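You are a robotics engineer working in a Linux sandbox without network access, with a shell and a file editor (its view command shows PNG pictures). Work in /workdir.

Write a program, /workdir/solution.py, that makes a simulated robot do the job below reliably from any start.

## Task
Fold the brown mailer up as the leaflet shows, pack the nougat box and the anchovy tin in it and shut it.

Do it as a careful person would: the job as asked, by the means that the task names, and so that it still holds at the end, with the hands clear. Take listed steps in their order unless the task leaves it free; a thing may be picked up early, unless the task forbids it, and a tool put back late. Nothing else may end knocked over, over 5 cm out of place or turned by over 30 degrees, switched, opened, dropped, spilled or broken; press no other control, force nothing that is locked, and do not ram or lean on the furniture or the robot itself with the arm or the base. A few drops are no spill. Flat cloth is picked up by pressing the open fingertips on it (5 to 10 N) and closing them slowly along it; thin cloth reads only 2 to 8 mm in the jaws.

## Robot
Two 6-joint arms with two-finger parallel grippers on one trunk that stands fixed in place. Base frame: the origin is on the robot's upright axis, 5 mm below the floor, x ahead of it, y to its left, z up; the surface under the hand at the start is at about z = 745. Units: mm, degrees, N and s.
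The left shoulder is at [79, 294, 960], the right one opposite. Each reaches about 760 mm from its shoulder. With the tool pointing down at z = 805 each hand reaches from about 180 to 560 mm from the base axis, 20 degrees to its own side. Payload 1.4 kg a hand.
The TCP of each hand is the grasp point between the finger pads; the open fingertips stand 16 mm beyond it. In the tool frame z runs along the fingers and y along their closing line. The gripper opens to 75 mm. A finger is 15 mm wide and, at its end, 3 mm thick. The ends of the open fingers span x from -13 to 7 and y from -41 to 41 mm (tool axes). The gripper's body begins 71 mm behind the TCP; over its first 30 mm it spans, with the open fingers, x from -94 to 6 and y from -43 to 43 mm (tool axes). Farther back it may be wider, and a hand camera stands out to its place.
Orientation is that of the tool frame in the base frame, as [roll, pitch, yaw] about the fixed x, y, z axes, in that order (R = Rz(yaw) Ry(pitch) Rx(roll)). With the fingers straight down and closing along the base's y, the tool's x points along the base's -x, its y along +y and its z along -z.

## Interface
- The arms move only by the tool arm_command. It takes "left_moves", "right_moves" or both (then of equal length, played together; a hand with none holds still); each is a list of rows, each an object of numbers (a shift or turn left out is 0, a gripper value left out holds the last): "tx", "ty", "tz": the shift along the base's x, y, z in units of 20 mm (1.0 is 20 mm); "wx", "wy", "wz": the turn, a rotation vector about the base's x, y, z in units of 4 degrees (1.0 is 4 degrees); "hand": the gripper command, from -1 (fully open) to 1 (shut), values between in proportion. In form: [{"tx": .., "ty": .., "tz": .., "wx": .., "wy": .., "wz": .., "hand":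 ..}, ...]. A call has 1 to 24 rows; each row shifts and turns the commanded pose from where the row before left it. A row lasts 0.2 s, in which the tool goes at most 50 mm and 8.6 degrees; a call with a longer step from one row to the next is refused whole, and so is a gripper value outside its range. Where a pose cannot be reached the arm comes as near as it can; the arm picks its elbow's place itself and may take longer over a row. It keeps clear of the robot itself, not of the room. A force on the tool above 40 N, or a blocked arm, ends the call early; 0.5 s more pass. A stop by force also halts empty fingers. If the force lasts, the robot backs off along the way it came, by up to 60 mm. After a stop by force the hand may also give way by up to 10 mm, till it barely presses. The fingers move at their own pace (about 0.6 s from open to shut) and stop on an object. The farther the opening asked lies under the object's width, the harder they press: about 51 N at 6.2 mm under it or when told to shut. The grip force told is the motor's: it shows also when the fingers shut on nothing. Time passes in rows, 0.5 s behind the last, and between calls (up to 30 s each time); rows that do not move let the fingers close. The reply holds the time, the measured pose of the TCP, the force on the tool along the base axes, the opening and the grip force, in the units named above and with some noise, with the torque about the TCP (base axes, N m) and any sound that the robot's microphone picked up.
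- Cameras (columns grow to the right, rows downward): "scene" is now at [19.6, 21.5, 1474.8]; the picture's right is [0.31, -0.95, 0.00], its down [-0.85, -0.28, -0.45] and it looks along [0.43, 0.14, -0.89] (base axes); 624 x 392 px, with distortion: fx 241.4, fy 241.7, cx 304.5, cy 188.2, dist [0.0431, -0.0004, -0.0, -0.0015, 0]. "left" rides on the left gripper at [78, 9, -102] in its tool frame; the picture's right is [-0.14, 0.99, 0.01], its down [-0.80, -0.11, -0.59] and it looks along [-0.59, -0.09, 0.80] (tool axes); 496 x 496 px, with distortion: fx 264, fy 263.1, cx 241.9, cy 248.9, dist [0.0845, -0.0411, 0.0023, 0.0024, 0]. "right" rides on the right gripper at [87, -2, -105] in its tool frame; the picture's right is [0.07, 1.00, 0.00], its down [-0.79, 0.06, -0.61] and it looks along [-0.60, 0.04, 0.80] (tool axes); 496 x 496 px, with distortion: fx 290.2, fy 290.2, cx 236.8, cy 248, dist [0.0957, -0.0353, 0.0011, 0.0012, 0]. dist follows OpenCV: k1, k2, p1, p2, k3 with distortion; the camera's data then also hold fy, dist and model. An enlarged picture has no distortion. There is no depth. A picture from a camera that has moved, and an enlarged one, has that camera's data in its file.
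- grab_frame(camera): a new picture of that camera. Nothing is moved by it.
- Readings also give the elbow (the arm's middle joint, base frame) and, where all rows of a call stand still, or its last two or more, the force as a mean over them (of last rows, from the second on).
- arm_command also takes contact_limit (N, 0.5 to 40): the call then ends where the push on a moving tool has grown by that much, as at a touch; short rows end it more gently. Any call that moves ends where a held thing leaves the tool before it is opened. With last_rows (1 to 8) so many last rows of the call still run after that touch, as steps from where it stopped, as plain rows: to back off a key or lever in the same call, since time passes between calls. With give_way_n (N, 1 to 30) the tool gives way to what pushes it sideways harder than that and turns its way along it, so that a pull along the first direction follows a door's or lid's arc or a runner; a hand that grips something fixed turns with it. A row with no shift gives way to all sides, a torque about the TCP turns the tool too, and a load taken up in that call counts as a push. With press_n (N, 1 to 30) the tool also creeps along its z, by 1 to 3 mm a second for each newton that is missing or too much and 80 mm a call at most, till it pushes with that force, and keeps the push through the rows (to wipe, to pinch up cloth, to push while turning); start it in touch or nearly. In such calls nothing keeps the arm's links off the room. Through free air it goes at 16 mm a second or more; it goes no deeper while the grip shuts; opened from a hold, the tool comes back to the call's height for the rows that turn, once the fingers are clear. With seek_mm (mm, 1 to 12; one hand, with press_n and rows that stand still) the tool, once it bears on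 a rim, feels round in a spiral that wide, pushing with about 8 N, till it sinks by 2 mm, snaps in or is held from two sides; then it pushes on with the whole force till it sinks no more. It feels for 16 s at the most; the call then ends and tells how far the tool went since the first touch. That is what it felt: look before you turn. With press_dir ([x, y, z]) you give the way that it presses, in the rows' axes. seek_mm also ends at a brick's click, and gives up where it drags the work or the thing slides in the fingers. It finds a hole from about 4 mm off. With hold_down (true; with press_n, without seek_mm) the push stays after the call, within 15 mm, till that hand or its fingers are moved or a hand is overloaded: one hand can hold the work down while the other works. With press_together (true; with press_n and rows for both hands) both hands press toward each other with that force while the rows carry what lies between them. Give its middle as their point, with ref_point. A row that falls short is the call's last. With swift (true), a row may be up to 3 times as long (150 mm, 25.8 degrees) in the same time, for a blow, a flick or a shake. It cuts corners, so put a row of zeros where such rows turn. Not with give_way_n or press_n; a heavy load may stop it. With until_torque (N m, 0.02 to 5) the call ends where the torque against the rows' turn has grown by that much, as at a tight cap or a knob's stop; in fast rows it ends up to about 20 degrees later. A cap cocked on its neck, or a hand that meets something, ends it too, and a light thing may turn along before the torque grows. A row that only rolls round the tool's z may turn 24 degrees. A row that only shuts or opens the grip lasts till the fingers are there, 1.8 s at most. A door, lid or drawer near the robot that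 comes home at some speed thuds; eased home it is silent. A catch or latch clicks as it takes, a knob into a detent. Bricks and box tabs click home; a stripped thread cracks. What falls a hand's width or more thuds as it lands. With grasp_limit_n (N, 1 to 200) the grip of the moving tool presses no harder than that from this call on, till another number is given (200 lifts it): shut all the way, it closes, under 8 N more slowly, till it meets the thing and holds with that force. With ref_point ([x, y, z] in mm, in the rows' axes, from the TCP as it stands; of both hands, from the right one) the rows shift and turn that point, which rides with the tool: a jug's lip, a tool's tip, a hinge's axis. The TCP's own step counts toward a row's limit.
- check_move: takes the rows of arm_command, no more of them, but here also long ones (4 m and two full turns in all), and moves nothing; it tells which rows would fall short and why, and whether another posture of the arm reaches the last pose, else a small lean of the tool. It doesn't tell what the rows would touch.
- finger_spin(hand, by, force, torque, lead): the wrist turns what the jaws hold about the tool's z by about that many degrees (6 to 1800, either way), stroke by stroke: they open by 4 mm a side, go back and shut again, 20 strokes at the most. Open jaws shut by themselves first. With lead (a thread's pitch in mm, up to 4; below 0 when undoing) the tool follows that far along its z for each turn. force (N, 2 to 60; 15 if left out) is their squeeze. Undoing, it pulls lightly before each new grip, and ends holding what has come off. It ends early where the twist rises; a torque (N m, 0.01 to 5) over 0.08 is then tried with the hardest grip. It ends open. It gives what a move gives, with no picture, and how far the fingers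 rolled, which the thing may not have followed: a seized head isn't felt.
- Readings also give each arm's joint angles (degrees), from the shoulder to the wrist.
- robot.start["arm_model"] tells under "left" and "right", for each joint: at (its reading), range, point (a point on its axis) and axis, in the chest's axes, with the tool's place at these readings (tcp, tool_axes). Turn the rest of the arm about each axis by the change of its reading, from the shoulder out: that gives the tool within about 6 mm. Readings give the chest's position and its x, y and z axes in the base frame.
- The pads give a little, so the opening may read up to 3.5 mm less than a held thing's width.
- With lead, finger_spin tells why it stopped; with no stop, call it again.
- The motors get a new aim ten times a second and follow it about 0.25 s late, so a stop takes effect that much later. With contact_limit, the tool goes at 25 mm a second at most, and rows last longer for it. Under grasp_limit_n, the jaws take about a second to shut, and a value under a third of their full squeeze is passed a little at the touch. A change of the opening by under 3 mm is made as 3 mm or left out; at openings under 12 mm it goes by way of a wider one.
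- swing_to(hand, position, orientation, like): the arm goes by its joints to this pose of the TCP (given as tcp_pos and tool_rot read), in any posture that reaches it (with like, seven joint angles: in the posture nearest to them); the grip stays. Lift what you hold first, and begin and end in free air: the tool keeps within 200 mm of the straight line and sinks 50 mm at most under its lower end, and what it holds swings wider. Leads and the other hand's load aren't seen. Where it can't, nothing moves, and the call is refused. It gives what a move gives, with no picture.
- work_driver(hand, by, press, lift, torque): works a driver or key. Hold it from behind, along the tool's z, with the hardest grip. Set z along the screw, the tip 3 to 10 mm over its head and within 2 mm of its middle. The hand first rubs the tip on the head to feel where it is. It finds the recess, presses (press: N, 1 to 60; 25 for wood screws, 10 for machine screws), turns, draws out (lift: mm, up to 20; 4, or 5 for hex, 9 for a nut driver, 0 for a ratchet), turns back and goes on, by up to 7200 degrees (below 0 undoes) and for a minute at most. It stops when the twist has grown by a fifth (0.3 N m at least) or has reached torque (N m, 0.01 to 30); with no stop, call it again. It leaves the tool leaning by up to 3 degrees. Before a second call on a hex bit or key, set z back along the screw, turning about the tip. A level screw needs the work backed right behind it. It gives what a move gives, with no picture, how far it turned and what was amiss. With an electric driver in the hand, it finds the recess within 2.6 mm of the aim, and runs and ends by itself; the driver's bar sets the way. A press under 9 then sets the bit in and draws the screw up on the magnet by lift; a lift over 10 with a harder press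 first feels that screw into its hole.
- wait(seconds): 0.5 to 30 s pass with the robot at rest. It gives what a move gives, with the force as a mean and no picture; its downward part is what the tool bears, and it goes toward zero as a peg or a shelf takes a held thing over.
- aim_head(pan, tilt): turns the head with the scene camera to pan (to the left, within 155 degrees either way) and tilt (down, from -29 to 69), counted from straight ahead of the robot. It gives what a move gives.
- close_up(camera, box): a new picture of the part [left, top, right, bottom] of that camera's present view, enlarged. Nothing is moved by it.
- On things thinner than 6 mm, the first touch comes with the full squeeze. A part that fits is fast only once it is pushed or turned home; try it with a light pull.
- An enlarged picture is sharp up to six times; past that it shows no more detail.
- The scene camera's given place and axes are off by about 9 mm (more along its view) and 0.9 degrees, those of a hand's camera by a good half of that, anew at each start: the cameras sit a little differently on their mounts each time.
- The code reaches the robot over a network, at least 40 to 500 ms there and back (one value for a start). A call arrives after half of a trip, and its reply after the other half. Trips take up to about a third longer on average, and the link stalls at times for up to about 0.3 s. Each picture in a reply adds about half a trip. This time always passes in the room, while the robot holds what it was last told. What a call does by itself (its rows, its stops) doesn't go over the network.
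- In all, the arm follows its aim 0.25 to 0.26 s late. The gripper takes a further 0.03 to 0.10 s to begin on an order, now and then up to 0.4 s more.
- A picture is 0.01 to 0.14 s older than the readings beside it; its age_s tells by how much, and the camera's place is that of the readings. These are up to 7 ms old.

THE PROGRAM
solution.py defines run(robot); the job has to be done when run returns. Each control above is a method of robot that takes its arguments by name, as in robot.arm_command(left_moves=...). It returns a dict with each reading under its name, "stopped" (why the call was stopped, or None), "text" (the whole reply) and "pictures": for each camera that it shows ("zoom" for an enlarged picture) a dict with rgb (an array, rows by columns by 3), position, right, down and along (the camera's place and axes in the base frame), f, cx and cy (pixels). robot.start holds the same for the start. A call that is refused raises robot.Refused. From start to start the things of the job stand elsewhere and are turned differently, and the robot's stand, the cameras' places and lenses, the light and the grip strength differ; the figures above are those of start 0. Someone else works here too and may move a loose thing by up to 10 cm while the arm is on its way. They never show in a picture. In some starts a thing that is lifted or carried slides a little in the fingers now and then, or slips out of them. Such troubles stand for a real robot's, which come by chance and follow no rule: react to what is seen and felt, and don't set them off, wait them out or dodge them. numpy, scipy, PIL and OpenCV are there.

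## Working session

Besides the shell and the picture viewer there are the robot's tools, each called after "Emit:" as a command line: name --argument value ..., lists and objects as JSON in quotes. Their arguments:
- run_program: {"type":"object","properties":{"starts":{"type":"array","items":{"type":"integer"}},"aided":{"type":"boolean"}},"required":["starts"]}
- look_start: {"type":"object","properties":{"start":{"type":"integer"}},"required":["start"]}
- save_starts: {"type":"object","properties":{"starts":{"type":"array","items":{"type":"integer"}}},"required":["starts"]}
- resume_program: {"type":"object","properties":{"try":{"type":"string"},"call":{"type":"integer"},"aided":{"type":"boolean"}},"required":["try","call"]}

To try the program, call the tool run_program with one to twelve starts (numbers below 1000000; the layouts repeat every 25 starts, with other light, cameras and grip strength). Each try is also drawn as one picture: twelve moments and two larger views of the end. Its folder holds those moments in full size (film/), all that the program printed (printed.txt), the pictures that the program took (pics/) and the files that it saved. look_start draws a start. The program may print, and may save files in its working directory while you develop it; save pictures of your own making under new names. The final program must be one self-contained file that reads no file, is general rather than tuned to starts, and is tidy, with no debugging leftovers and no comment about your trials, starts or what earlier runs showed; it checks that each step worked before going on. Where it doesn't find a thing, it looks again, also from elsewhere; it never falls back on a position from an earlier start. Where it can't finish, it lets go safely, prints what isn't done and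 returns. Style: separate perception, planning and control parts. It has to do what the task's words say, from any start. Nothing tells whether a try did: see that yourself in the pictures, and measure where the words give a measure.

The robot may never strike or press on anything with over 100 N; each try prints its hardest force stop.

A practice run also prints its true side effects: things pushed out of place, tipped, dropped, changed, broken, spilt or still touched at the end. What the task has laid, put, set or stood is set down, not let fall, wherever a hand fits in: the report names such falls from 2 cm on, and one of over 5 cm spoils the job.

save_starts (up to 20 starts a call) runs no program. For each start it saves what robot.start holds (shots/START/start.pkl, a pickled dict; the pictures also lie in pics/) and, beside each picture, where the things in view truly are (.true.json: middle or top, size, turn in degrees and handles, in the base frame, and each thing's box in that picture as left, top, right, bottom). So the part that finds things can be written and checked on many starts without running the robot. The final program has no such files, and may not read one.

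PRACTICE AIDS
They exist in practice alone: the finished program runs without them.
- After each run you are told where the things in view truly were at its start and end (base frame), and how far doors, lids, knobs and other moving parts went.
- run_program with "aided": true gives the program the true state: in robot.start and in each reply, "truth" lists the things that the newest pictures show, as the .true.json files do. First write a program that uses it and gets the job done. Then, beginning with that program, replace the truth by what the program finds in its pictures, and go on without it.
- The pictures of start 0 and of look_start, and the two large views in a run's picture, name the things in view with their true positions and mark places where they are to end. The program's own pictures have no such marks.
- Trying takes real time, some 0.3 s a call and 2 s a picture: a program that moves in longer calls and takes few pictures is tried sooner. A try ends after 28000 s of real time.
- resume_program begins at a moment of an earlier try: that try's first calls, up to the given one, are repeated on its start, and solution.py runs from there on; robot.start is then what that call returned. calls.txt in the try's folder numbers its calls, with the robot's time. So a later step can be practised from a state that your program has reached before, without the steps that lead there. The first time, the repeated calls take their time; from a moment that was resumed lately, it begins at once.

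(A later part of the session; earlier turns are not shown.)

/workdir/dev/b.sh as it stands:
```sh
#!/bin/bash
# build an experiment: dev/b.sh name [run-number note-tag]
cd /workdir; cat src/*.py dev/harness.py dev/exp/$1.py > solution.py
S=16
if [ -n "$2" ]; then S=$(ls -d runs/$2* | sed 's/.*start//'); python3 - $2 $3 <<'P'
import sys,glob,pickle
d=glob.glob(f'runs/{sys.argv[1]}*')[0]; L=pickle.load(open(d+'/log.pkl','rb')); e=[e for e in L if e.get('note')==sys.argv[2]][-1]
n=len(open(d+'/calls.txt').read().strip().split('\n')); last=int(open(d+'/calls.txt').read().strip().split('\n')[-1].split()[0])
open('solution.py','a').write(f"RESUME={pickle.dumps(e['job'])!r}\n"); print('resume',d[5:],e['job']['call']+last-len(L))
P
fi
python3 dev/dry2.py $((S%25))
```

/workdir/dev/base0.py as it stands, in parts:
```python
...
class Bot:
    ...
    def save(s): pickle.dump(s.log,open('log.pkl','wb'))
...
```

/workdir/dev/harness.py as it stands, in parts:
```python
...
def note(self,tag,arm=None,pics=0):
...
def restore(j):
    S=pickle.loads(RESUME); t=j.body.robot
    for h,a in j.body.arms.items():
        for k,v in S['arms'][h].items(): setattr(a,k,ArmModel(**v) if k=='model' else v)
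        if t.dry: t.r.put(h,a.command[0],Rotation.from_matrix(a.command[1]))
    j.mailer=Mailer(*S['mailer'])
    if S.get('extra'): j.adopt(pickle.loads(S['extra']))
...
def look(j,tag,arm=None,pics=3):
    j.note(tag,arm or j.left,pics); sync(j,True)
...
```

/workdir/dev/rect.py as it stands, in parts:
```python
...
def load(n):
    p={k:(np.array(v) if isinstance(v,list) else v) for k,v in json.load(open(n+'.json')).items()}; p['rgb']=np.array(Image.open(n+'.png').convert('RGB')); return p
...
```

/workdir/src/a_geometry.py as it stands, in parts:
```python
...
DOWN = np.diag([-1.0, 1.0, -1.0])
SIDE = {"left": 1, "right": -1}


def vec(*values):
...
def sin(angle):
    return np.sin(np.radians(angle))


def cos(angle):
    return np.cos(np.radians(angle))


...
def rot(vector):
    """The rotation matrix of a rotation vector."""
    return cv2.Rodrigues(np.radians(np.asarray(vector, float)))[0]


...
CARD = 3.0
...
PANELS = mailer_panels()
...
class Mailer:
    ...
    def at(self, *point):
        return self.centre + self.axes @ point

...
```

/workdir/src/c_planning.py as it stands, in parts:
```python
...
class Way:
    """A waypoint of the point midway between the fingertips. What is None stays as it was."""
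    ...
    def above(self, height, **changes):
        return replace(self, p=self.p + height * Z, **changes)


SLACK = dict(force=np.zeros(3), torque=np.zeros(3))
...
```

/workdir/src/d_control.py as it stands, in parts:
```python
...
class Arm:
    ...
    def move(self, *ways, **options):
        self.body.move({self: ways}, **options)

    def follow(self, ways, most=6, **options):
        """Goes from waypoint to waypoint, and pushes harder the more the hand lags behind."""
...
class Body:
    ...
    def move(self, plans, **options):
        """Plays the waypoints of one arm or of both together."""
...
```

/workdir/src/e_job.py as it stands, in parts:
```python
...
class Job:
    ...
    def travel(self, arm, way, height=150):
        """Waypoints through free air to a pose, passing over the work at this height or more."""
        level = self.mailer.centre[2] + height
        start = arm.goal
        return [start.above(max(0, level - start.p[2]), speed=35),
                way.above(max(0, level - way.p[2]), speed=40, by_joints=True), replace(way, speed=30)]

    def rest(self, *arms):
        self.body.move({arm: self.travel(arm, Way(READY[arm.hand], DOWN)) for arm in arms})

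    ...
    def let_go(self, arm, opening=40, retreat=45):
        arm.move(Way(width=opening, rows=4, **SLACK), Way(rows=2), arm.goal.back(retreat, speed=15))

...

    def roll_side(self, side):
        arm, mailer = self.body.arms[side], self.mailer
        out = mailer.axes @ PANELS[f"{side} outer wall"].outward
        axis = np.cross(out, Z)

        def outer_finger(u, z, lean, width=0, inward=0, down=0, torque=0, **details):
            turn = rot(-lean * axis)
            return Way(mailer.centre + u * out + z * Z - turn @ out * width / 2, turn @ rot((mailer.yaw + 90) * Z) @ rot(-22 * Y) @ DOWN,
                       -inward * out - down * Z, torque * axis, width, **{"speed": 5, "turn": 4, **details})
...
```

```bash
cd /workdir && cat dev/exp/g1.py dev/exp/f9.py dev/exp/f1.py; cat dev/dry2.py; cat dev/mont.py; cat runs/041_start16/out.txt
```

```text
def go(j):
    restore(j); b=j.body; L,R=j.left,j.right; t=b.robot
    j.pry_up(L,'front wall',15,along=35); look(j,'priedf',L,1)
    j.hold_base(L,(-30,38),35); j.push_front_wall(); j.lift_off(L); j.rest(L,R); look(j,'front')
    j.pry_up(L,'tuck',26); look(j,'priedt',L,1)
    j.hold_base(R,(-20,-10),12); j.lift_lid(); look(j,'up',L,2); j.push_back_wall(); j.lift_off(R); j.rest(R); j.mailer.angles.update({'back wall':88,'front wall':88}); look(j,'back')
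    j.shift(Mailer(vec(405,40,736.3),-90)); j.rest(L); look(j,'B')
    for side,H in(('left',R),('right',L)):
        j.hold_base(H,(0,5),20,28)
        for end in('front','back'):
            j.fold_ear(side,end); look(j,side[0]+end[0],b.arms[side],1)
        j.lift_off(H); j.rest(L,R)
    look(j,'ears')
    for side,H in(('left',R),('right',L)):
        a=b.arms[side]; j.pry_up(a,side+' inner wall',15); look(j,'pried'+side[0],a,1)
        j.hold_base(H,(25*SIDE[side],5),20,28)
        j.roll_side(side)
        j.lift_off(H); j.rest(L,R); look(j,side)
def go(j):
    restore(j); b=j.body; L,R=j.left,j.right; t=b.robot
    for side,H in(('left',R),('right',L)):
        a=b.arms[side]; j.pry_up(a,side+' inner wall',15); look(j,'pried'+side[0],a,1)
        j.hold_base(H,(25*SIDE[side],5),20,28)
        j.roll_side(side)
        j.lift_off(H); j.rest(L,R); look(j,side)
def go(j):
    aided16(j); b=j.body; L,R=j.left,j.right
    b.call('aim_head',pan=5,tilt=62)
    for a in (L,R): b.home(a)
    j.mailer=Mailer(vec(385,-4,736.3),-90)
    w=Way(vec(465,285,739),rot(5*Z)@rot(-15*Y)@DOWN,width=75)
    L.move(*j.travel(L,w.above(60)),Way(rows=3)); j.note('tin0',L,1); t=b.robot.truth.get('anchovy tin',dict(centre=[465,285],yaw=5)); print(t)
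    w=Way(vec(*t['centre'][:2],739),rot(t['yaw']*Z)@rot(-15*Y)@DOWN,width=75)
    L.move(w.above(30),replace(w,speed=8),Way(width=0),Way(rows=6),grasp_limit_n=12); j.note('tin',L)
    w2=Way(vec(480,450,739),rot(-15*Y)@DOWN)
    L.move(L.goal.above(30),w2.above(30),replace(w2,speed=6),Way(width=75),Way(rows=4),w2.above(80))
    goal=Mailer(vec(405,90,736.3),0)
    for k in range(3):
        m=j.mailer; turn=np.clip(wrap(goal.yaw-m.yaw),-50,50); share=turn/wrap(goal.yaw-m.yaw) if abs(turn)>40 else 1; shift=(goal.centre-m.centre)*share
        if abs(turn)<4 and np.linalg.norm(shift)<10: break
        def way(a,t,f,fr=0):
            s=SIDE[a.hand]; d=heading(90*s+(t-.5)*turn); v=shift+np.cross(Z,d)*100*np.radians(turn)
            return Way(m.centre+t*shift+100*d+1.5*Z,rot((t-.5)*turn*.0*Z)@rot(vec(-18*s,-20,0))@DOWN,force=-f*Z+fr*unit(v),width=0)
        b.move({a:j.travel(a,way(a,0,0).above(15),80)+[replace(way(a,0,0),speed=5),replace(way(a,0,7),rows=3)] for a in(L,R)})
        b.move({a:[way(a,t,7,4.5) for t in np.linspace(0,1,22)]+[way(a,1,7,4.5)]*2 for a in(L,R)}); j.note('drag',L); j.note('drag',R)
        b.move({a:[replace(a.here,rows=3,**SLACK),a.here.above(70)] for a in(L,R)})
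        j.mailer=Mailer(m.centre+shift,m.yaw+turn); j.note('dragged',L,2); sync(j)
    j.rest(L,R); j.note('station',L,3); sync(j)
    j.raise_front_wall(); sync(j)
    j.raise_back_wall()
    b.wait(30); j.note('later',L,3)
import sys,pickle,os,copy,numpy as np
from scipy.spatial.transform import Rotation as Rot
import traceback
HAND=[('rail',x,y,-88,19) for x in(-78,-54,-30,-6) for y in(-26,0,26)]+[('cyl',-44,0,z,30) for z in(-120,-150,-180)]+[('cam',82,0,-130,20),('cam',40,0,-130,10)]
class Fake:
    class Refused(Exception): pass
    def __init__(s,S,G): s.start=pickle.load(open(f'/workdir/shots/{S}/start.pkl','rb')); s.s=copy.copy(s.start); s.s['text']=''; s.s['stopped']=None; s.G=G; s.n=0
    def put(s,h,p,R):
        s.s[h+'_tcp_pos']=list(p); s.s[h+'_tool_rot']=list(R.as_euler('xyz',degrees=True)); q=s.G['inverse'](h,np.array(p),R.as_matrix()); g=s.G['SIDE'][h]; s.s[h+'_joint angles']=[-g*q[0],q[1],0,q[2],q[3],90+g*q[4],g*q[5]]
    def arm_command(s,**k):
        worst=(99,)
        for i in range(max(len(k.get(h+'_moves',[])) for h in('left','right'))):
          if i: worst=min(worst,s.gap())
          for h in('left','right'):
            for r in k.get(h+'_moves',[])[i:i+1]:
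                s.s[h+'_grip_width']=max(55 if k.get('grasp_limit_n',99)<15 else 3,37.5*(1-r.get('hand',1)))
                s.put(h,np.array(s.s[h+'_tcp_pos'])+[20*r.get(c,0) for c in('tx','ty','tz')],Rot.from_rotvec([4*r.get(c,0) for c in('wx','wy','wz')],degrees=True)*Rot.from_euler('xyz',s.s[h+'_tool_rot'],degrees=True))
        worst=min(worst,s.gap())
        if worst[0]<8: print('CLOSE %.0f %s'%worst,[f'{f.name}:{f.lineno}' for f in traceback.extract_stack() if 'solution' in f.filename][1:-3],file=sys.stderr)
        return copy.copy(s.s)
    def gap(s):
        G=s.G; S=[]
        for h in('left','right'):
            R=Rot.from_euler('xyz',s.s[h+'_tool_rot'],degrees=True).as_matrix(); p=np.array(s.s[h+'_tcp_pos']); q=G['inverse'](h,p,R); J=G['arm_chain'](h,q)[2]; R4=G['rot']([0,0,q[0]])@G['rot']([0,q[1]+q[2]+q[3]-180,0])
            S.append(np.array([p+R@[x,y,z+16] for n,x,y,z,r in HAND]+[J[4][0]+R4@[73,0,-10],J[4][0]+R4@[30,0,0],J[3][0]]))
        r=np.array([a[4] for a in HAND]+[38,35,40]); n=[a[0] for a in HAND]+['motor','wrist','j4']; d=np.linalg.norm(S[0][:,None]-S[1][None],axis=2)-r[:,None]-r
        a,b=divmod(d.argmin(),len(r)); return d.min(),n[a]+'/'+n[b]
    def swing_to(s,hand,position,orientation,**k): s.put(hand,position,Rot.from_euler('xyz',orientation,degrees=True)); return copy.copy(s.s)
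    def close_up(s,camera,box): return dict(pictures={'zoom':s.start['pictures'][camera]},text='')
    def __getattr__(s,n): return lambda **k: copy.copy(s.s)
sys.path.insert(0,'/workdir'); import solution; G=vars(solution); os.makedirs('/tmp/dry',exist_ok=True); os.chdir('/tmp/dry'); G['run'](Fake(int(sys.argv[1]),G)); print('dry done')
import sys,pickle,glob,numpy as np,cv2
from PIL import Image
def lastrun(k=-1): return sorted(glob.glob('/workdir/runs/*'),key=lambda s:int(s.split('/')[-1].split('_')[0]))[k]
def mont(ims,cols=3,out='/workdir/dev/m.png',labels=None,scale=1):
    h=max(i.shape[0] for i in ims); w=max(i.shape[1] for i in ims); rows=-(-len(ims)//cols)
    M=np.zeros((rows*h,cols*w,3),np.uint8)
    for k,i in enumerate(ims):
        y,x=k//cols*h,k%cols*w; M[y:y+i.shape[0],x:x+i.shape[1]]=i[...,:3]
        if labels: cv2.putText(M,str(labels[k]),(x+4,y+int(16/scale)),0,0.55/scale,(255,255,0),max(1,int(round(1/scale))),cv2.LINE_AA)
    if scale!=1: M=cv2.resize(M,None,fx=scale,fy=scale,interpolation=cv2.INTER_AREA if scale<1 else cv2.INTER_CUBIC)
    Image.fromarray(M).save(out)
if __name__=='__main__':
    import re
    L=pickle.load(open(lastrun()+'/log.pkl','rb'))
    pat=sys.argv[1]; cols=int(sys.argv[2]) if len(sys.argv)>2 else 3; sc=float(sys.argv[3]) if len(sys.argv)>3 else 1
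    P=[e['pic'] for e in L if 'pic' in e and e['pic']['tag'] and re.search(pat,e['pic']['tag'])]
    mont([p['rgb'] for p in P],cols,labels=[p['tag'] for p in P],scale=sc)
stroke 63.0 9.2 #5 t74 l e[-8 -1 -2] F[0  0 -24] w62.2 | 392 91 -9 fw=17
stroke 62.4 8.4 #11 t88 l e[-10 -1 -3] F[0  0 -24] w58.8 | 392 91 -9 fw=30
priedf #15 t94 l e[4 -4 1] F[0 0 0] w72.0 | 393 91 -9 fw=12
134/3 141/4 146/5 151/7 153/8 158/8 161/9 161/9 161/9 161/9 161/9 161/9 pushed #42 t132 r e[2 1 1] F[-2 3 -9] w0.0 | 394 90 -9 fw=159 lfe=-71 rfe=-71
front #47 t143 l e[1 -1 2] F[0 0 0] w0.0 | 394 89 -9 fw=94 lfe=-39
stroke 59.9 9.3 #55 t159 l e[-4 4 -4] F[0  0 -24] w57.1 | 394 93 -9 tf=16
stroke 57.4 13.2 #61 t174 l e[-4 6 -5] F[0  0 -24] w52.1 | 394 93 -9 tf=29
stroke 52.1 11.6 #67 t189 l e[-2 8 -3] F[0  0 -24] w50.7 | 394 93 -9 tf=48
priedt #71 t195 l e[6 0 3] F[0 0 0] w71.7 | 394 93 -9 tf=21
up #82 t231 l e[0 2 0] F[0 0 0] w40.3 | 395 96 -9 bw=44 fw=90 rfe=-39 tf=-1
134/10 145/11 150/13 152/14 154/15 155/16 157/17 157/17 157/17 158/17 159/17 160/17 161/17 163/17 167/16 pushed #110 t262 l e[1 6 -6] F[-3 -9 -14] w0.0 | 395 96 -9 bw=158 lbe=-69 l=-79 rbe=-69 tf=-3
back #115 t274 l e[4 1 3] F[0 0 0] w0.0 | 395 96 -9 bw=87 lbe=-35 l=-44 rbe=-35
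B #123 t295 l e[2 0 3] F[0 0 0] w40.0 | 408 38 -89 
129/2 139/2 146/2 147/1 147/1 147/1 147/1 147/1 pushed #154 t332 l e[-1 1 1] F[-1 0 0] w0.0 | 408 38 -89 bw=80 fw=88 lbe=-32 lfe=148
lf #157 t336 l e[7 1 1] F[0 0 0] w0.0 | 408 38 -89 lfe=88
129/1 143/1 148/1 146/1 146/1 146/1 146/1 pushed #182 t364 l e[1 1 0] F[1 -1 0] w0.0 | 408 38 -90 lbe=146
lb #185 t368 l e[5 0 -1] F[0 0 0] w0.0 | 408 38 -90 lbe=85
136/1 145/1 146/1 146/1 146/1 146/1 146/1 pushed #215 t410 r e[0 0 2] F[-1 0 0] w0.0 | 408 38 -90 rfe=148
rf #218 t414 r e[6 1 1] F[0 0 0] w0.0 | 408 38 -90 rfe=87
128/1 140/1 145/1 145/1 145/1 147/1 148/1 148/0 pushed #244 t443 r e[2 0 0] F[1 0 0] w0.0 | 408 39 -89 rbe=143 rlw=-2
rb #247 t447 r e[3 0 -1] F[0 0 0] w0.0 | 408 39 -89 rbe=83
ears #250 t454 l e[2 0 4] F[0 0 0] w0.0 | 409 38 -89 
stroke 65.8 9.0 #257 t470 l e[-4 2 -3] F[0  0 -24] w65.2 | 409 41 -89 liw=9 lwt=8
stroke 65.2 9.0 #263 t484 l e[-4 2 -3] F[0  0 -24] w64.1 | 408 43 -89 bw=78 liw=15 lwt=13
priedl #267 t490 l e[8 0 1] F[0 0 0] w72.0 | 409 42 -89 liw=-0 lwt=1
lifted #273 t513 l e[-3 -5 1] F[0 -1 0] w0.3 | 409 43 -89 
outer #275 t519 l e[-7 -5 1] F[0 -1 0] w0.3 | 409 43 -89 
open #281 t524 l e[0 -1 0] F[0 0 0] w46.5 | 409 43 -89 
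over #288 t531 l e[1 -4 -1] F[0 0 -1] w46.5 | 409 43 -89 
down #293 t535 l e[1 0 -1] F[1 -1 -2] w46.5 | 409 43 -89 
shut #298 t540 l e[0 -2 -3] F[1 0 -2] w15.1 | 409 43 -89 lbe=80 lfe=91
squeezed #300 t543 l e[0 1 -2] F[1 0 -2] w2.2 | 409 43 -89 lbe=83 lfe=94
left #305 t551 l e[0 -1 2] F[0 0 0] w30.0 | 409 43 -89 lbe=77 lfe=88
stroke 62.4 16.1 #312 t568 r e[-1 -4 -1] F[0  0 -24] w61.6 | 409 41 -89 riw=14 rwt=3
stroke 61.6 9.6 #318 t582 r e[-2 -3 -1] F[0  0 -24] w60.5 | 409 39 -89 riw=24
priedr #322 t588 r e[6 1 1] F[0 0 0] w71.4 | 409 40 -89 riw=9 rwt=0
lifted #329 t612 r e[1 2 4] F[0 1 0] w0.0 | 409 40 -89 rbe=88 rfe=89 riw=13 row=84 rwt=4
outer #331 t617 r e[3 5 11] F[0 1 0] w0.0 | 409 40 -89 rbe=89 riw=11 row=89 rwt=-0
open #337 t623 r e[1 -2 -1] F[-1 2 0] w45.4 | 409 40 -89 rbe=91 rfe=95 riw=19 rwt=11
over #344 t630 r e[2 5 1] F[-1 0 -3] w45.6 | 409 40 -89 fw=86 rbe=97 rfe=90 riw=51 rwt=66
down #349 t634 r e[-2 0 -3] F[0 0 -3] w45.6 | 409 40 -89 rbe=90 riw=85 rwt=61
shut #354 t639 r e[0 3 -2] F[0 1 -2] w17.1 | 409 40 -89 riw=115 rwt=55
squeezed #356 t642 r e[-1 0 -3] F[0 1 -2] w8.4 | 409 40 -89 riw=122 rwt=57
right #361 t651 l e[1 -2 0] F[0 0 0] w0.0 | 409 40 -89 rbe=83 rfe=87 riw=69 row=52 rwt=35
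```

View /workdir/dev/leaf.png

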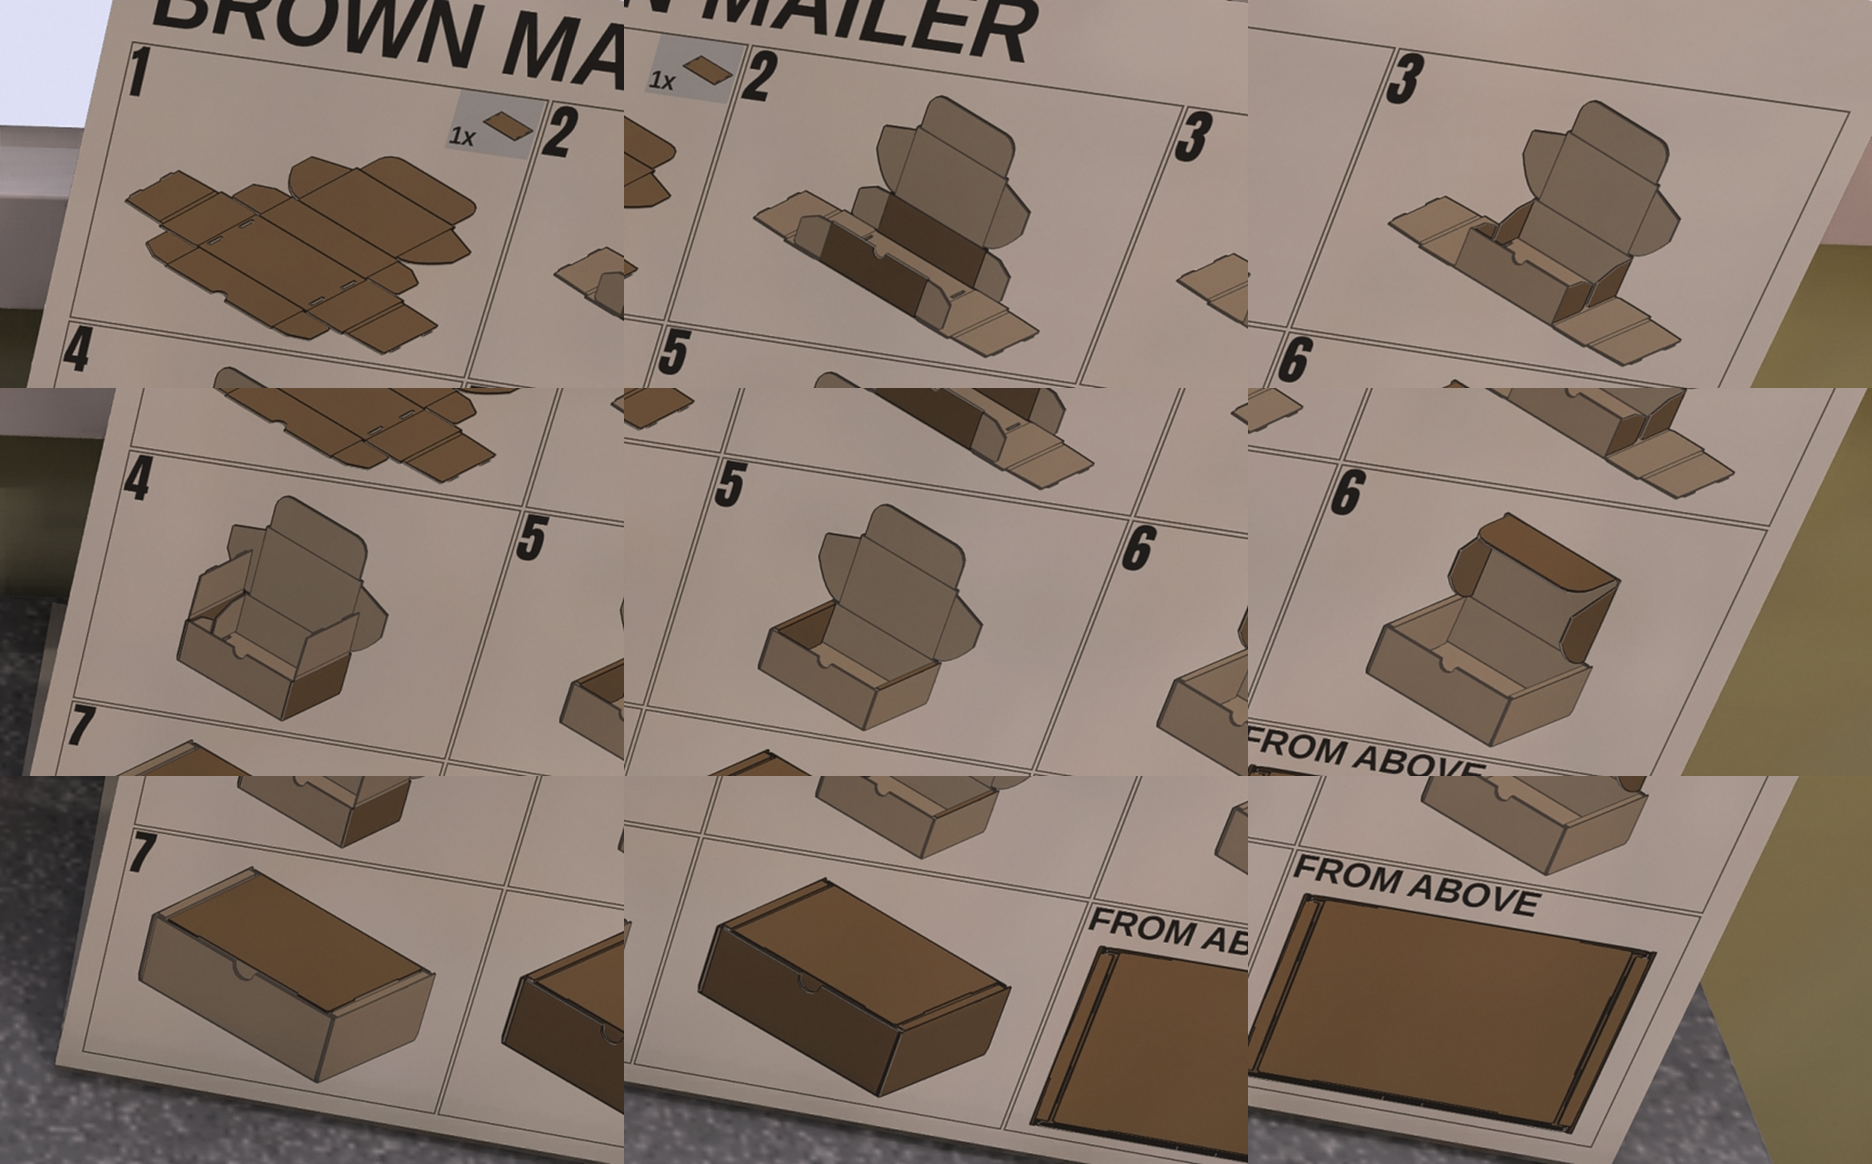

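```bash
cd /workdir && cat > dev/exp/h1.py <<'E'
def go(j):
    restore(j); b=j.body; L,R=j.left,j.right; t=b.robot
    arm=R
    arm.move(Way(width=0,**SLACK),Way(rows=7),grasp_limit_n=10); j.note('sq',arm,1)
    for f in (8,16,24,30):
        arm.move(Way(force=-f*Z,rows=4),Way(rows=4)); j.note(f'push{f} {b.readings["right_grip_force"]}',arm,2)
    arm.move(Way(width=25,rows=4,**SLACK),Way(rows=4)); j.note('opened',arm,3)
E
dev/b.sh h1 041 shut
```

```text
resume 041_start16 377
dry done
```

Emit:
resume_program --try "041_start16" --call 377 --aided true

```text
start 16: the program ran to its end; ended at 654 s after 19 calls; force stops 0; side effects: parcel is still touched; parcel right inner is still touched; picture: runs/042_start16/film.png
truly, at the start (base frame, mm): brown mailer middle [385.0, -4.0, 736.0], turned -90.0 degrees; nougat box middle [308.0, -323.0, 743.0], turned 109.0 degrees; brown mailer inside top [389.0, -4.0, 738.0], turned -90.0 degrees; anchovy tin middle [465.0, 285.0, 745.0], turned 5.0 degrees; brown mailer right wall top middle [386.0, -162.0, 736.0], turned to -0.0 degrees (shut 90.0, open 0.0); brown mailer right inner wall middle [386.0, -195.0, 736.0], turned to 0.0 degrees (shut 90.0, open 0.0); brown mailer right outer wall middle [385.0, -128.0, 736.0], turned to -0.0 degrees (shut 90.0, open 0.0); brown mailer right front ear middle [302.0, -118.0, 736.0], turned to -0.0 degrees (shut 90.0, open 0.0); brown mailer right back ear middle [468.0, -117.0, 736.0], turned to -0.0 degrees (shut 90.0, open 0.0); brown mailer front wall middle [300.0, -5.0, 736.0], turned to 0.0 degrees (shut 90.0, open 0.0); brown mailer back wall middle [469.0, -4.0, 736.0], turned to -0.0 degrees (shut 90.0, open 0.0); brown mailer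 right lid wing middle [553.0, -108.0, 736.0], turned to 0.0 degrees (shut 90.0, open 0.0); steel barrel middle [381.0, 660.0, 782.0], turned -66.0 degrees; brown mailer lid middle [552.0, -3.0, 736.0], turned to -0.0 degrees (shut 90.0, open 0.0); mailer leaflet middle [501.0, -462.0, 867.0], turned -118.0 degrees; brown mailer left front ear middle [301.0, 109.0, 736.0], turned to -0.0 degrees (shut 90.0, open 0.0)
truly, at the end (base frame, mm): brown mailer middle [409.0, 40.0, 736.0], turned -89.0 degrees; nougat box middle [308.0, -323.0, 743.0], turned 109.0 degrees; brown mailer inside top [413.0, 40.0, 738.0], turned -89.0 degrees; brown mailer right outer wall middle [410.0, -53.0, 767.0], turned to 90.0 degrees (shut 90.0, open 0.0); brown mailer right inner wall middle [410.0, -44.0, 771.0], turned to 116.7 degrees (shut 90.0, open 0.0); brown mailer right front ear middle [378.0, -51.0, 767.0], turned to 89.6 degrees (shut 90.0, open 0.0); brown mailer right wall top middle [410.0, -50.0, 799.0], turned to 56.8 degrees (shut 90.0, open 0.0); brown mailer right back ear middle [445.0, -50.0, 769.0], turned to 89.5 degrees (shut 90.0, open 0.0); brown mailer front wall middle [353.0, 39.0, 766.0], turned to 86.4 degrees (shut 90.0, open 0.0); brown mailer back wall middle [468.0, 41.0, 766.0], turned to 80.8 degrees (shut 90.0, open 0.0); brown mailer left front ear middle [376.0, 130.0, 767.0], turned to 87.5 degrees (shut 90.0, open 0.0); brown mailer left back ear middle [444.0, 136.0, 769.0], turned to 77.0 degrees (shut 90.0, open 0.0); brown mailer left outer wall middle [408.0, 164.0, 736.0], turned to 0.0 degrees (shut 90.0, open 0.0); brown mailer left wall top middle [407.0, 198.0, 736.0], turned to 0.2 degrees (shut 90.0, open 0.0); brown mailer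 right lid wing middle [517.0, -63.0, 827.0], turned to -1.4 degrees (shut 90.0, open 0.0); brown mailer lid middle [515.0, 41.0, 828.0], turned to -44.3 degrees (shut 90.0, open 0.0)
truly, parts that move: brown mailer right wall top turns from 90 (shut) to 0 (open) degrees: -0 at the start, -0.3 to 68.9 on the way, 56.8 at the end; brown mailer right inner wall turns from 90 (shut) to 0 (open) degrees: 0 at the start, -0.3 to 121.4 on the way, 116.7 at the end; brown mailer right outer wall turns from 90 (shut) to 0 (open) degrees: -0 at the start, -0.1 to 90.7 on the way, 90 at the end; brown mailer right front ear turns from 90 (shut) to 0 (open) degrees: -0 at the start, -71.4 to 147.5 on the way, 89.6 at the end; brown mailer right back ear turns from 90 (shut) to 0 (open) degrees: -0 at the start, -68.7 to 142.6 on the way, 89.5 at the end; brown mailer front wall turns from 90 (shut) to 0 (open) degrees: 0 at the start, 0 to 158.9 on the way, 86.4 at the end; brown mailer back wall turns from 90 (shut) to 0 (open) degrees: -0 at the start, -0.1 to 158.2 on the way, 80.8 at the end; brown mailer right lid wing turns from 90 (shut) to 0 (open) degrees: 0 at the start, -1.6 to 0.1 on the way, -1.4 at the end
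```

```bash
cd /workdir; cat $(ls -d runs/*|tail -1)/out.txt; python3 dev/mont.py 'push30|opened' 3 0.8
```

```text
sq #1 t641 r e[0 3 -2] F[0 0 0] w16.5 | 409 40 -89 bw=79 fw=86 lbe=77 lfe=88 rbe=90 rfe=90 riw=116 row=90 rwt=55
push8 9.1 #3 t644 r e[-1 -1 -3] F[0 0 -8] w9.5 | 409 40 -89 riw=121 rwt=57
push16 8.1 #6 t646 r e[-2 -2 -5] F[0  0 -16] w9.0 | 409 40 -89 riw=120 rwt=60
push24 8.8 #9 t649 r e[-5 -3 -12] F[0  0 -24] w9.2 | 409 40 -89 bw=80
push30 8.8 #12 t651 r e[-6 -5 -19] F[0  0 -30] w9.2 | 409 40 -89 l=-44
opened #15 t654 r e[-2 -2 -5] F[0 0 0] w24.6 | 409 40 -89 riw=117 rwt=57
```

View /workdir/dev/m.png

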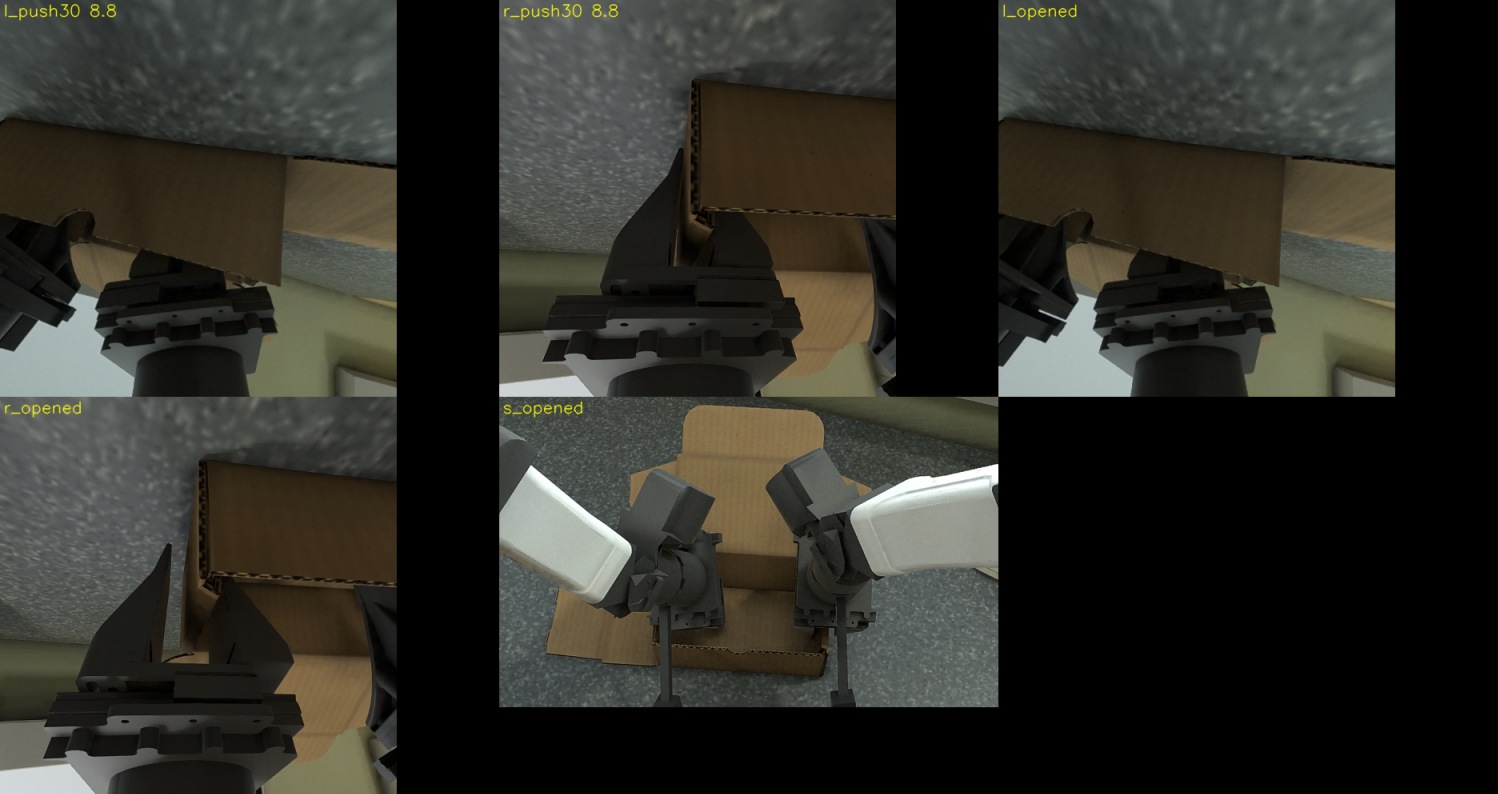

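```bash
cd /workdir && python3 - <<'E'
import pickle,cv2,numpy as np
from PIL import Image
L=pickle.load(open('runs/042_start16/log.pkl','rb'))
P=[e for e in L if 'pic' in e and e['pic']['tag'] in('r_push30 8.8','r_opened')]
ims=[cv2.resize(e['pic']['rgb'][60:320,200:320],None,fx=4,fy=4,interpolation=cv2.INTER_CUBIC) for e in P]
im=np.hstack(ims).astype(float); im=(255*(im/160).clip(0,1)**0.7).astype(np.uint8)
Image.fromarray(im[::-1,::-1]).save('dev/m.png')
for t in P[0]['truth']: print(t)
E
```

```text
{'name': 'brown mailer', 'centre': [409.0, 40.0, 736.0], 'size': [186.0, 108.0, 3.0], 'yaw': -89.0, 'tilt': 0, 'foot_top_z': [735.0, 738.0]}
{'name': 'nougat box', 'centre': [308.0, -323.0, 743.0], 'size': [135.0, 50.0, 17.0], 'yaw': 109.0, 'tilt': 0, 'foot_top_z': [735.0, 752.0]}
{'name': 'brown mailer inside', 'top': [413.0, 40.0, 738.0], 'size': [142.0, 81.0], 'yaw': -89.0}
{'name': 'anchovy tin', 'centre': [485.0, 441.0, 745.0], 'size': [105.0, 49.0, 21.0], 'yaw': 0.0, 'tilt': 0, 'foot_top_z': [735.0, 756.0]}
{'name': 'brown mailer right outer wall', 'centre': [410.0, -53.0, 767.0], 'moves': 'turns', 'axis': [-1.0, -0.01, 0.0], 'pivot': [410.0, -53.0, 736.0], 'now': 90.4, 'shut_open': [90.0, 0.0]}
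{'name': 'brown mailer right inner wall', 'centre': [410.0, -47.0, 770.0], 'handles': [[410.0, -47.0, 748.0]], 'moves': 'turns', 'axis': [-1.0, -0.01, 0.0], 'pivot': [410.0, -47.0, 800.0], 'now': 118.5, 'shut_open': [90.0, 0.0]}
{'name': 'brown mailer right front ear', 'centre': [378.0, -51.0, 767.0], 'handles': [[397.0, -50.0, 764.0]], 'moves': 'turns', 'axis': [-0.06, 0.0, 1.0], 'pivot': [354.0, -51.0, 767.0], 'now': 89.9, 'shut_open': [90.0, 0.0]}
{'name': 'brown mailer right wall top', 'centre': [410.0, -50.0, 799.0], 'moves': 'turns', 'axis': [-1.0, -0.01, 0.0], 'pivot': [410.0, -53.0, 797.0], 'now': 61.1, 'shut_open': [90.0, 0.0]}
{'name': 'brown mailer right back ear', 'centre': [446.0, -50.0, 769.0], 'handles': [[427.0, -50.0, 768.0]], 'moves': 'turns', 'axis': [-0.16, 0.0, -0.99], 'pivot': [469.0, -49.0, 767.0], 'now': 90.0, 'shut_open': [90.0, 0.0]}
{'name': 'brown mailer front wall', 'centre': [353.0, 39.0, 766.0], 'moves': 'turns', 'axis': [-0.01, 1.0, 0.0], 'pivot': [355.0, 39.0, 736.0], 'now': 86.4, 'shut_open': [90.0, 0.0]}
{'name': 'brown mailer back wall', 'centre': [468.0, 41.0, 766.0], 'moves': 'turns', 'axis': [0.01, -1.0, 0.0], 'pivot': [463.0, 41.0, 736.0], 'now': 80.6, 'shut_open': [90.0, 0.0]}
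{'name': 'brown mailer left front ear', 'centre': [376.0, 130.0, 767.0], 'handles': [[394.0, 131.0, 764.0]], 'moves': 'turns', 'axis': [0.06, 0.0, -1.0], 'pivot': [352.0, 129.0, 767.0], 'now': 87.5, 'shut_open': [90.0, 0.0]}
{'name': 'brown mailer left back ear', 'centre': [444.0, 136.0, 769.0], 'handles': [[426.0, 139.0, 768.0]], 'moves': 'turns', 'axis': [0.16, 0.0, 0.99], 'pivot': [467.0, 130.0, 767.0], 'now': 77.0, 'shut_open': [90.0, 0.0]}
{'name': 'brown mailer left outer wall', 'centre': [407.0, 164.0, 736.0], 'moves': 'turns', 'axis': [1.0, 0.01, 0.0], 'pivot': [408.0, 133.0, 736.0], 'now': 0.0, 'shut_open': [90.0, 0.0]}
{'name': 'brown mailer left wall top', 'centre': [407.0, 198.0, 736.0], 'moves': 'turns', 'axis': [1.0, 0.01, 0.0], 'pivot': [407.0, 194.0, 736.0], 'now': 0.2, 'shut_open': [90.0, 0.0]}
{'name': 'brown mailer lid', 'centre': [515.0, 41.0, 827.0], 'moves': 'turns', 'axis': [0.01, -1.0, 0.0], 'pivot': [473.0, 41.0, 796.0], 'now': -44.3, 'shut_open': [90.0, 0.0]}
```

View /workdir/dev/m.png

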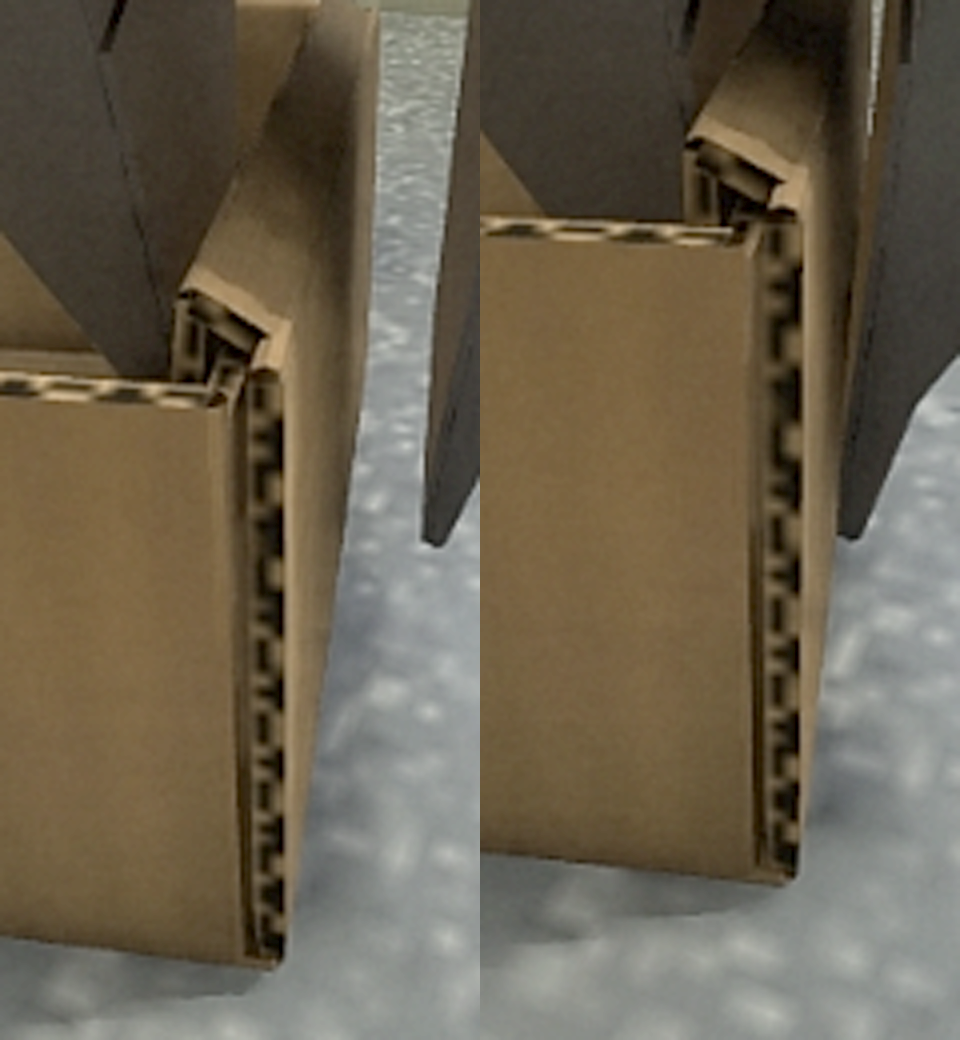

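```bash
cd /workdir && python3 - <<'E'
s=open('src/e_job.py').read()
i=s.index("    def roll_side(self, side):")
s=s[:i]+'''    def hold_side(self, side):
        """Clamps the two ears of a side and draws them down, which pulls the long walls upright."""
        arm, mailer = self.body.arms[side], self.mailer
        down = Way(mailer.at(-90 * SIDE[side], 5, CARD / 2), mailer.axes @ rot(90 * Z) @ rot(-24 * Y) @ DOWN)
        arm.move(*self.travel(arm, down.above(75, width=45)), Way(), down.above(20, speed=12), Way(width=0, rows=4), Way(rows=8),
                 grasp_limit_n=9)
        self.note("clamped", arm, 1)
        arm.move(replace(down, force=-14 * Z, speed=3), Way(force=-27 * Z, rows=5), Way(rows=3))
        self.note("drawn", arm, 1)
        return down

    def roll_side(self, side):
        arm, mailer = self.body.arms[side], self.mailer
        holder = self.body.arms[OTHER[side]]
        out = mailer.axes @ PANELS[f"{side} outer wall"].outward
        axis = np.cross(out, Z)

        def outer_finger(u, z, lean, width=0, inward=0, down=0, torque=0, **details):
            turn = rot(-lean * axis)
            return Way(mailer.centre + u * out + z * Z - turn @ out * width / 2, turn @ rot((mailer.yaw + 90) * Z) @ rot(-22 * Y) @ DOWN,
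                       -inward * out - down * Z, torque * axis, width, **{"speed": 5, "turn": 4, **details})

        def polar(radius, angle, force=0):
            return outer_finger(93.2 + radius * cos(angle), radius * sin(angle), 58, 0, force * sin(angle), -force * cos(angle), speed=8)

        held = self.hold_side(holder.hand)
        self.body.move({holder: [Way(rows=4, **SLACK), held.above(32, speed=6)],
                        arm: self.travel(arm, polar(155, 4), 120)})
        arm.move(polar(105, 6))
        self.note("under", arm, 2)
        holder.move(replace(held, speed=6), Way(force=-27 * Z, rows=5))
        arm.move(polar(102, 15, 0.5), polar(93, 40, 1), polar(82, 65, 1.5), polar(74, 84, 1.5), Way(rows=15))
        self.note("lifted", arm, 1)
        arm.move(polar(74, 50), polar(48, 40), polar(48, 65, 0.5), polar(48, 82, 1.5))
        self.note("outer", arm, 1)
        arm.follow([outer_finger(104, 47, 58, width, 1) for width in (15, 24, 32, 39, 46)], grasp_limit_n=12)
        arm.follow([outer_finger(101, 47, lean, 46, 0, 2 * cos(lean), 0.04) for lean in (48, 38, 28, 18, 8, 0)])
        self.note("over", arm, 1)
        arm.follow([outer_finger(98, z, 0, 46, 0.5, 3, 0.04) for z in (40, 33, 26, 22)])
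        self.note("down", arm, 1)
        arm.follow([outer_finger(96, 20, 0, width, 1, 3) for width in (38, 30, 22, 15)])
        self.note("shut", arm, 1)
        arm.move(Way(width=0), Way(rows=8))
        self.note("squeezed", arm, 1)
        arm.move(Way(force=-20 * Z, rows=4), Way(rows=4))
        self.note("pressed", arm, 1)
        self.let_go(arm, 30, 70)
        self.note("free", arm, 1)
        self.let_go(holder, 30, 80)
'''
open('src/e_job.py','w').write(s)
s=open('src/a_geometry.py').read()
s=s.replace('''SIDE = {"left": 1, "right": -1}
''','''SIDE = {"left": 1, "right": -1}
OTHER = {"left": "right", "right": "left"}
''')
open('src/a_geometry.py','w').write(s)
E
cat > dev/exp/h2.py <<'E'
def go(j):
    restore(j); b=j.body; L,R=j.left,j.right; t=b.robot
    for side in('right','left'):
        j.roll_side(side); j.rest(L,R); look(j,side)
E
dev/b.sh h2 041 ears
```

```text
resume 041_start16 273
dry done
```

Emit:
resume_program --try "041_start16" --call 273 --aided true

```text
start 16: the program ran to its end; ended at 598 s after 93 calls; force stops 1, the hardest at 56 N; side effects: parcel is still touched; parcel right front ear is still touched; parcel right back ear is still touched; parcel left inner is still touched; picture: runs/043_start16/film.png
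truly, at the start (base frame, mm): brown mailer middle [385.0, -4.0, 736.0], turned -90.0 degrees; nougat box middle [308.0, -323.0, 743.0], turned 109.0 degrees; brown mailer inside top [389.0, -4.0, 738.0], turned -90.0 degrees; anchovy tin middle [465.0, 285.0, 745.0], turned 5.0 degrees; brown mailer right wall top middle [386.0, -162.0, 736.0], turned to -0.0 degrees (shut 90.0, open 0.0); brown mailer right inner wall middle [386.0, -195.0, 736.0], turned to 0.0 degrees (shut 90.0, open 0.0); brown mailer right outer wall middle [385.0, -128.0, 736.0], turned to -0.0 degrees (shut 90.0, open 0.0); brown mailer right front ear middle [302.0, -118.0, 736.0], turned to -0.0 degrees (shut 90.0, open 0.0); brown mailer right back ear middle [468.0, -117.0, 736.0], turned to -0.0 degrees (shut 90.0, open 0.0); brown mailer front wall middle [300.0, -5.0, 736.0], turned to 0.0 degrees (shut 90.0, open 0.0); brown mailer back wall middle [469.0, -4.0, 736.0], turned to -0.0 degrees (shut 90.0, open 0.0); brown mailer right lid wing middle [553.0, -108.0, 736.0], turned to 0.0 degrees (shut 90.0, open 0.0); steel barrel middle [381.0, 660.0, 782.0], turned -66.0 degrees; brown mailer lid middle [552.0, -3.0, 736.0], turned to -0.0 degrees (shut 90.0, open 0.0); mailer leaflet middle [501.0, -462.0, 867.0], turned -118.0 degrees; brown mailer left front ear middle [301.0, 109.0, 736.0], turned to -0.0 degrees (shut 90.0, open 0.0)
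truly, at the end (base frame, mm): brown mailer middle [408.0, 37.0, 736.0], turned -91.0 degrees; nougat box middle [308.0, -323.0, 743.0], turned 109.0 degrees; brown mailer inside top [412.0, 37.0, 738.0], turned -91.0 degrees; anchovy tin middle [485.0, 441.0, 745.0], turned 0.0 degrees; brown mailer right front ear middle [377.0, -52.0, 764.0], turned to 90.3 degrees (shut 90.0, open 0.0); brown mailer right back ear middle [437.0, -53.0, 765.0], turned to 90.5 degrees (shut 90.0, open 0.0); brown mailer left inner wall middle [410.0, 119.0, 820.0], turned to 13.2 degrees (shut 90.0, open 0.0); brown mailer right outer wall middle [406.0, -83.0, 751.0], turned to 30.0 degrees (shut 90.0, open 0.0); brown mailer left wall top middle [410.0, 144.0, 798.0], turned to 51.2 degrees (shut 90.0, open 0.0); brown mailer right wall top middle [405.0, -110.0, 770.0], turned to 39.5 degrees (shut 90.0, open 0.0); brown mailer left front ear middle [381.0, 128.0, 764.0], turned to 89.0 degrees (shut 90.0, open 0.0); brown mailer left outer wall middle [410.0, 138.0, 766.0], turned to 74.9 degrees (shut 90.0, open 0.0); brown mailer right inner wall middle [405.0, -118.0, 802.0], turned to 9.1 degrees (shut 90.0, open 0.0); brown mailer left back ear middle [440.0, 127.0, 765.0], turned to 88.3 degrees (shut 90.0, open 0.0); brown mailer front wall middle [355.0, 38.0, 766.0], turned to 92.5 degrees (shut 90.0, open 0.0); brown mailer back wall middle [462.0, 36.0, 767.0], turned to 89.6 degrees (shut 90.0, open 0.0)
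truly, parts that move: brown mailer right wall top turns from 90 (shut) to 0 (open) degrees: -0 at the start, -0 to 70.5 on the way, 39.5 at the end; brown mailer right inner wall turns from 90 (shut) to 0 (open) degrees: 0 at the start, 0 to 23.7 on the way, 9.1 at the end; brown mailer right outer wall turns from 90 (shut) to 0 (open) degrees: -0 at the start, -0 to 90.4 on the way, 30 at the end; brown mailer right front ear turns from 90 (shut) to 0 (open) degrees: -0 at the start, -71.4 to 147.5 on the way, 90.3 at the end; brown mailer right back ear turns from 90 (shut) to 0 (open) degrees: -0 at the start, -68.7 to 142.6 on the way, 90.5 at the end; brown mailer front wall turns from 90 (shut) to 0 (open) degrees: 0 at the start, 0 to 158.9 on the way, 92.5 at the end; brown mailer back wall turns from 90 (shut) to 0 (open) degrees: -0 at the start, -0.1 to 158.2 on the way, 89.6 at the end; brown mailer right lid wing turns from 90 (shut) to 0 (open) degrees: 0 at the start, -1.6 to 0.1 on the way, -1.4 at the end
```

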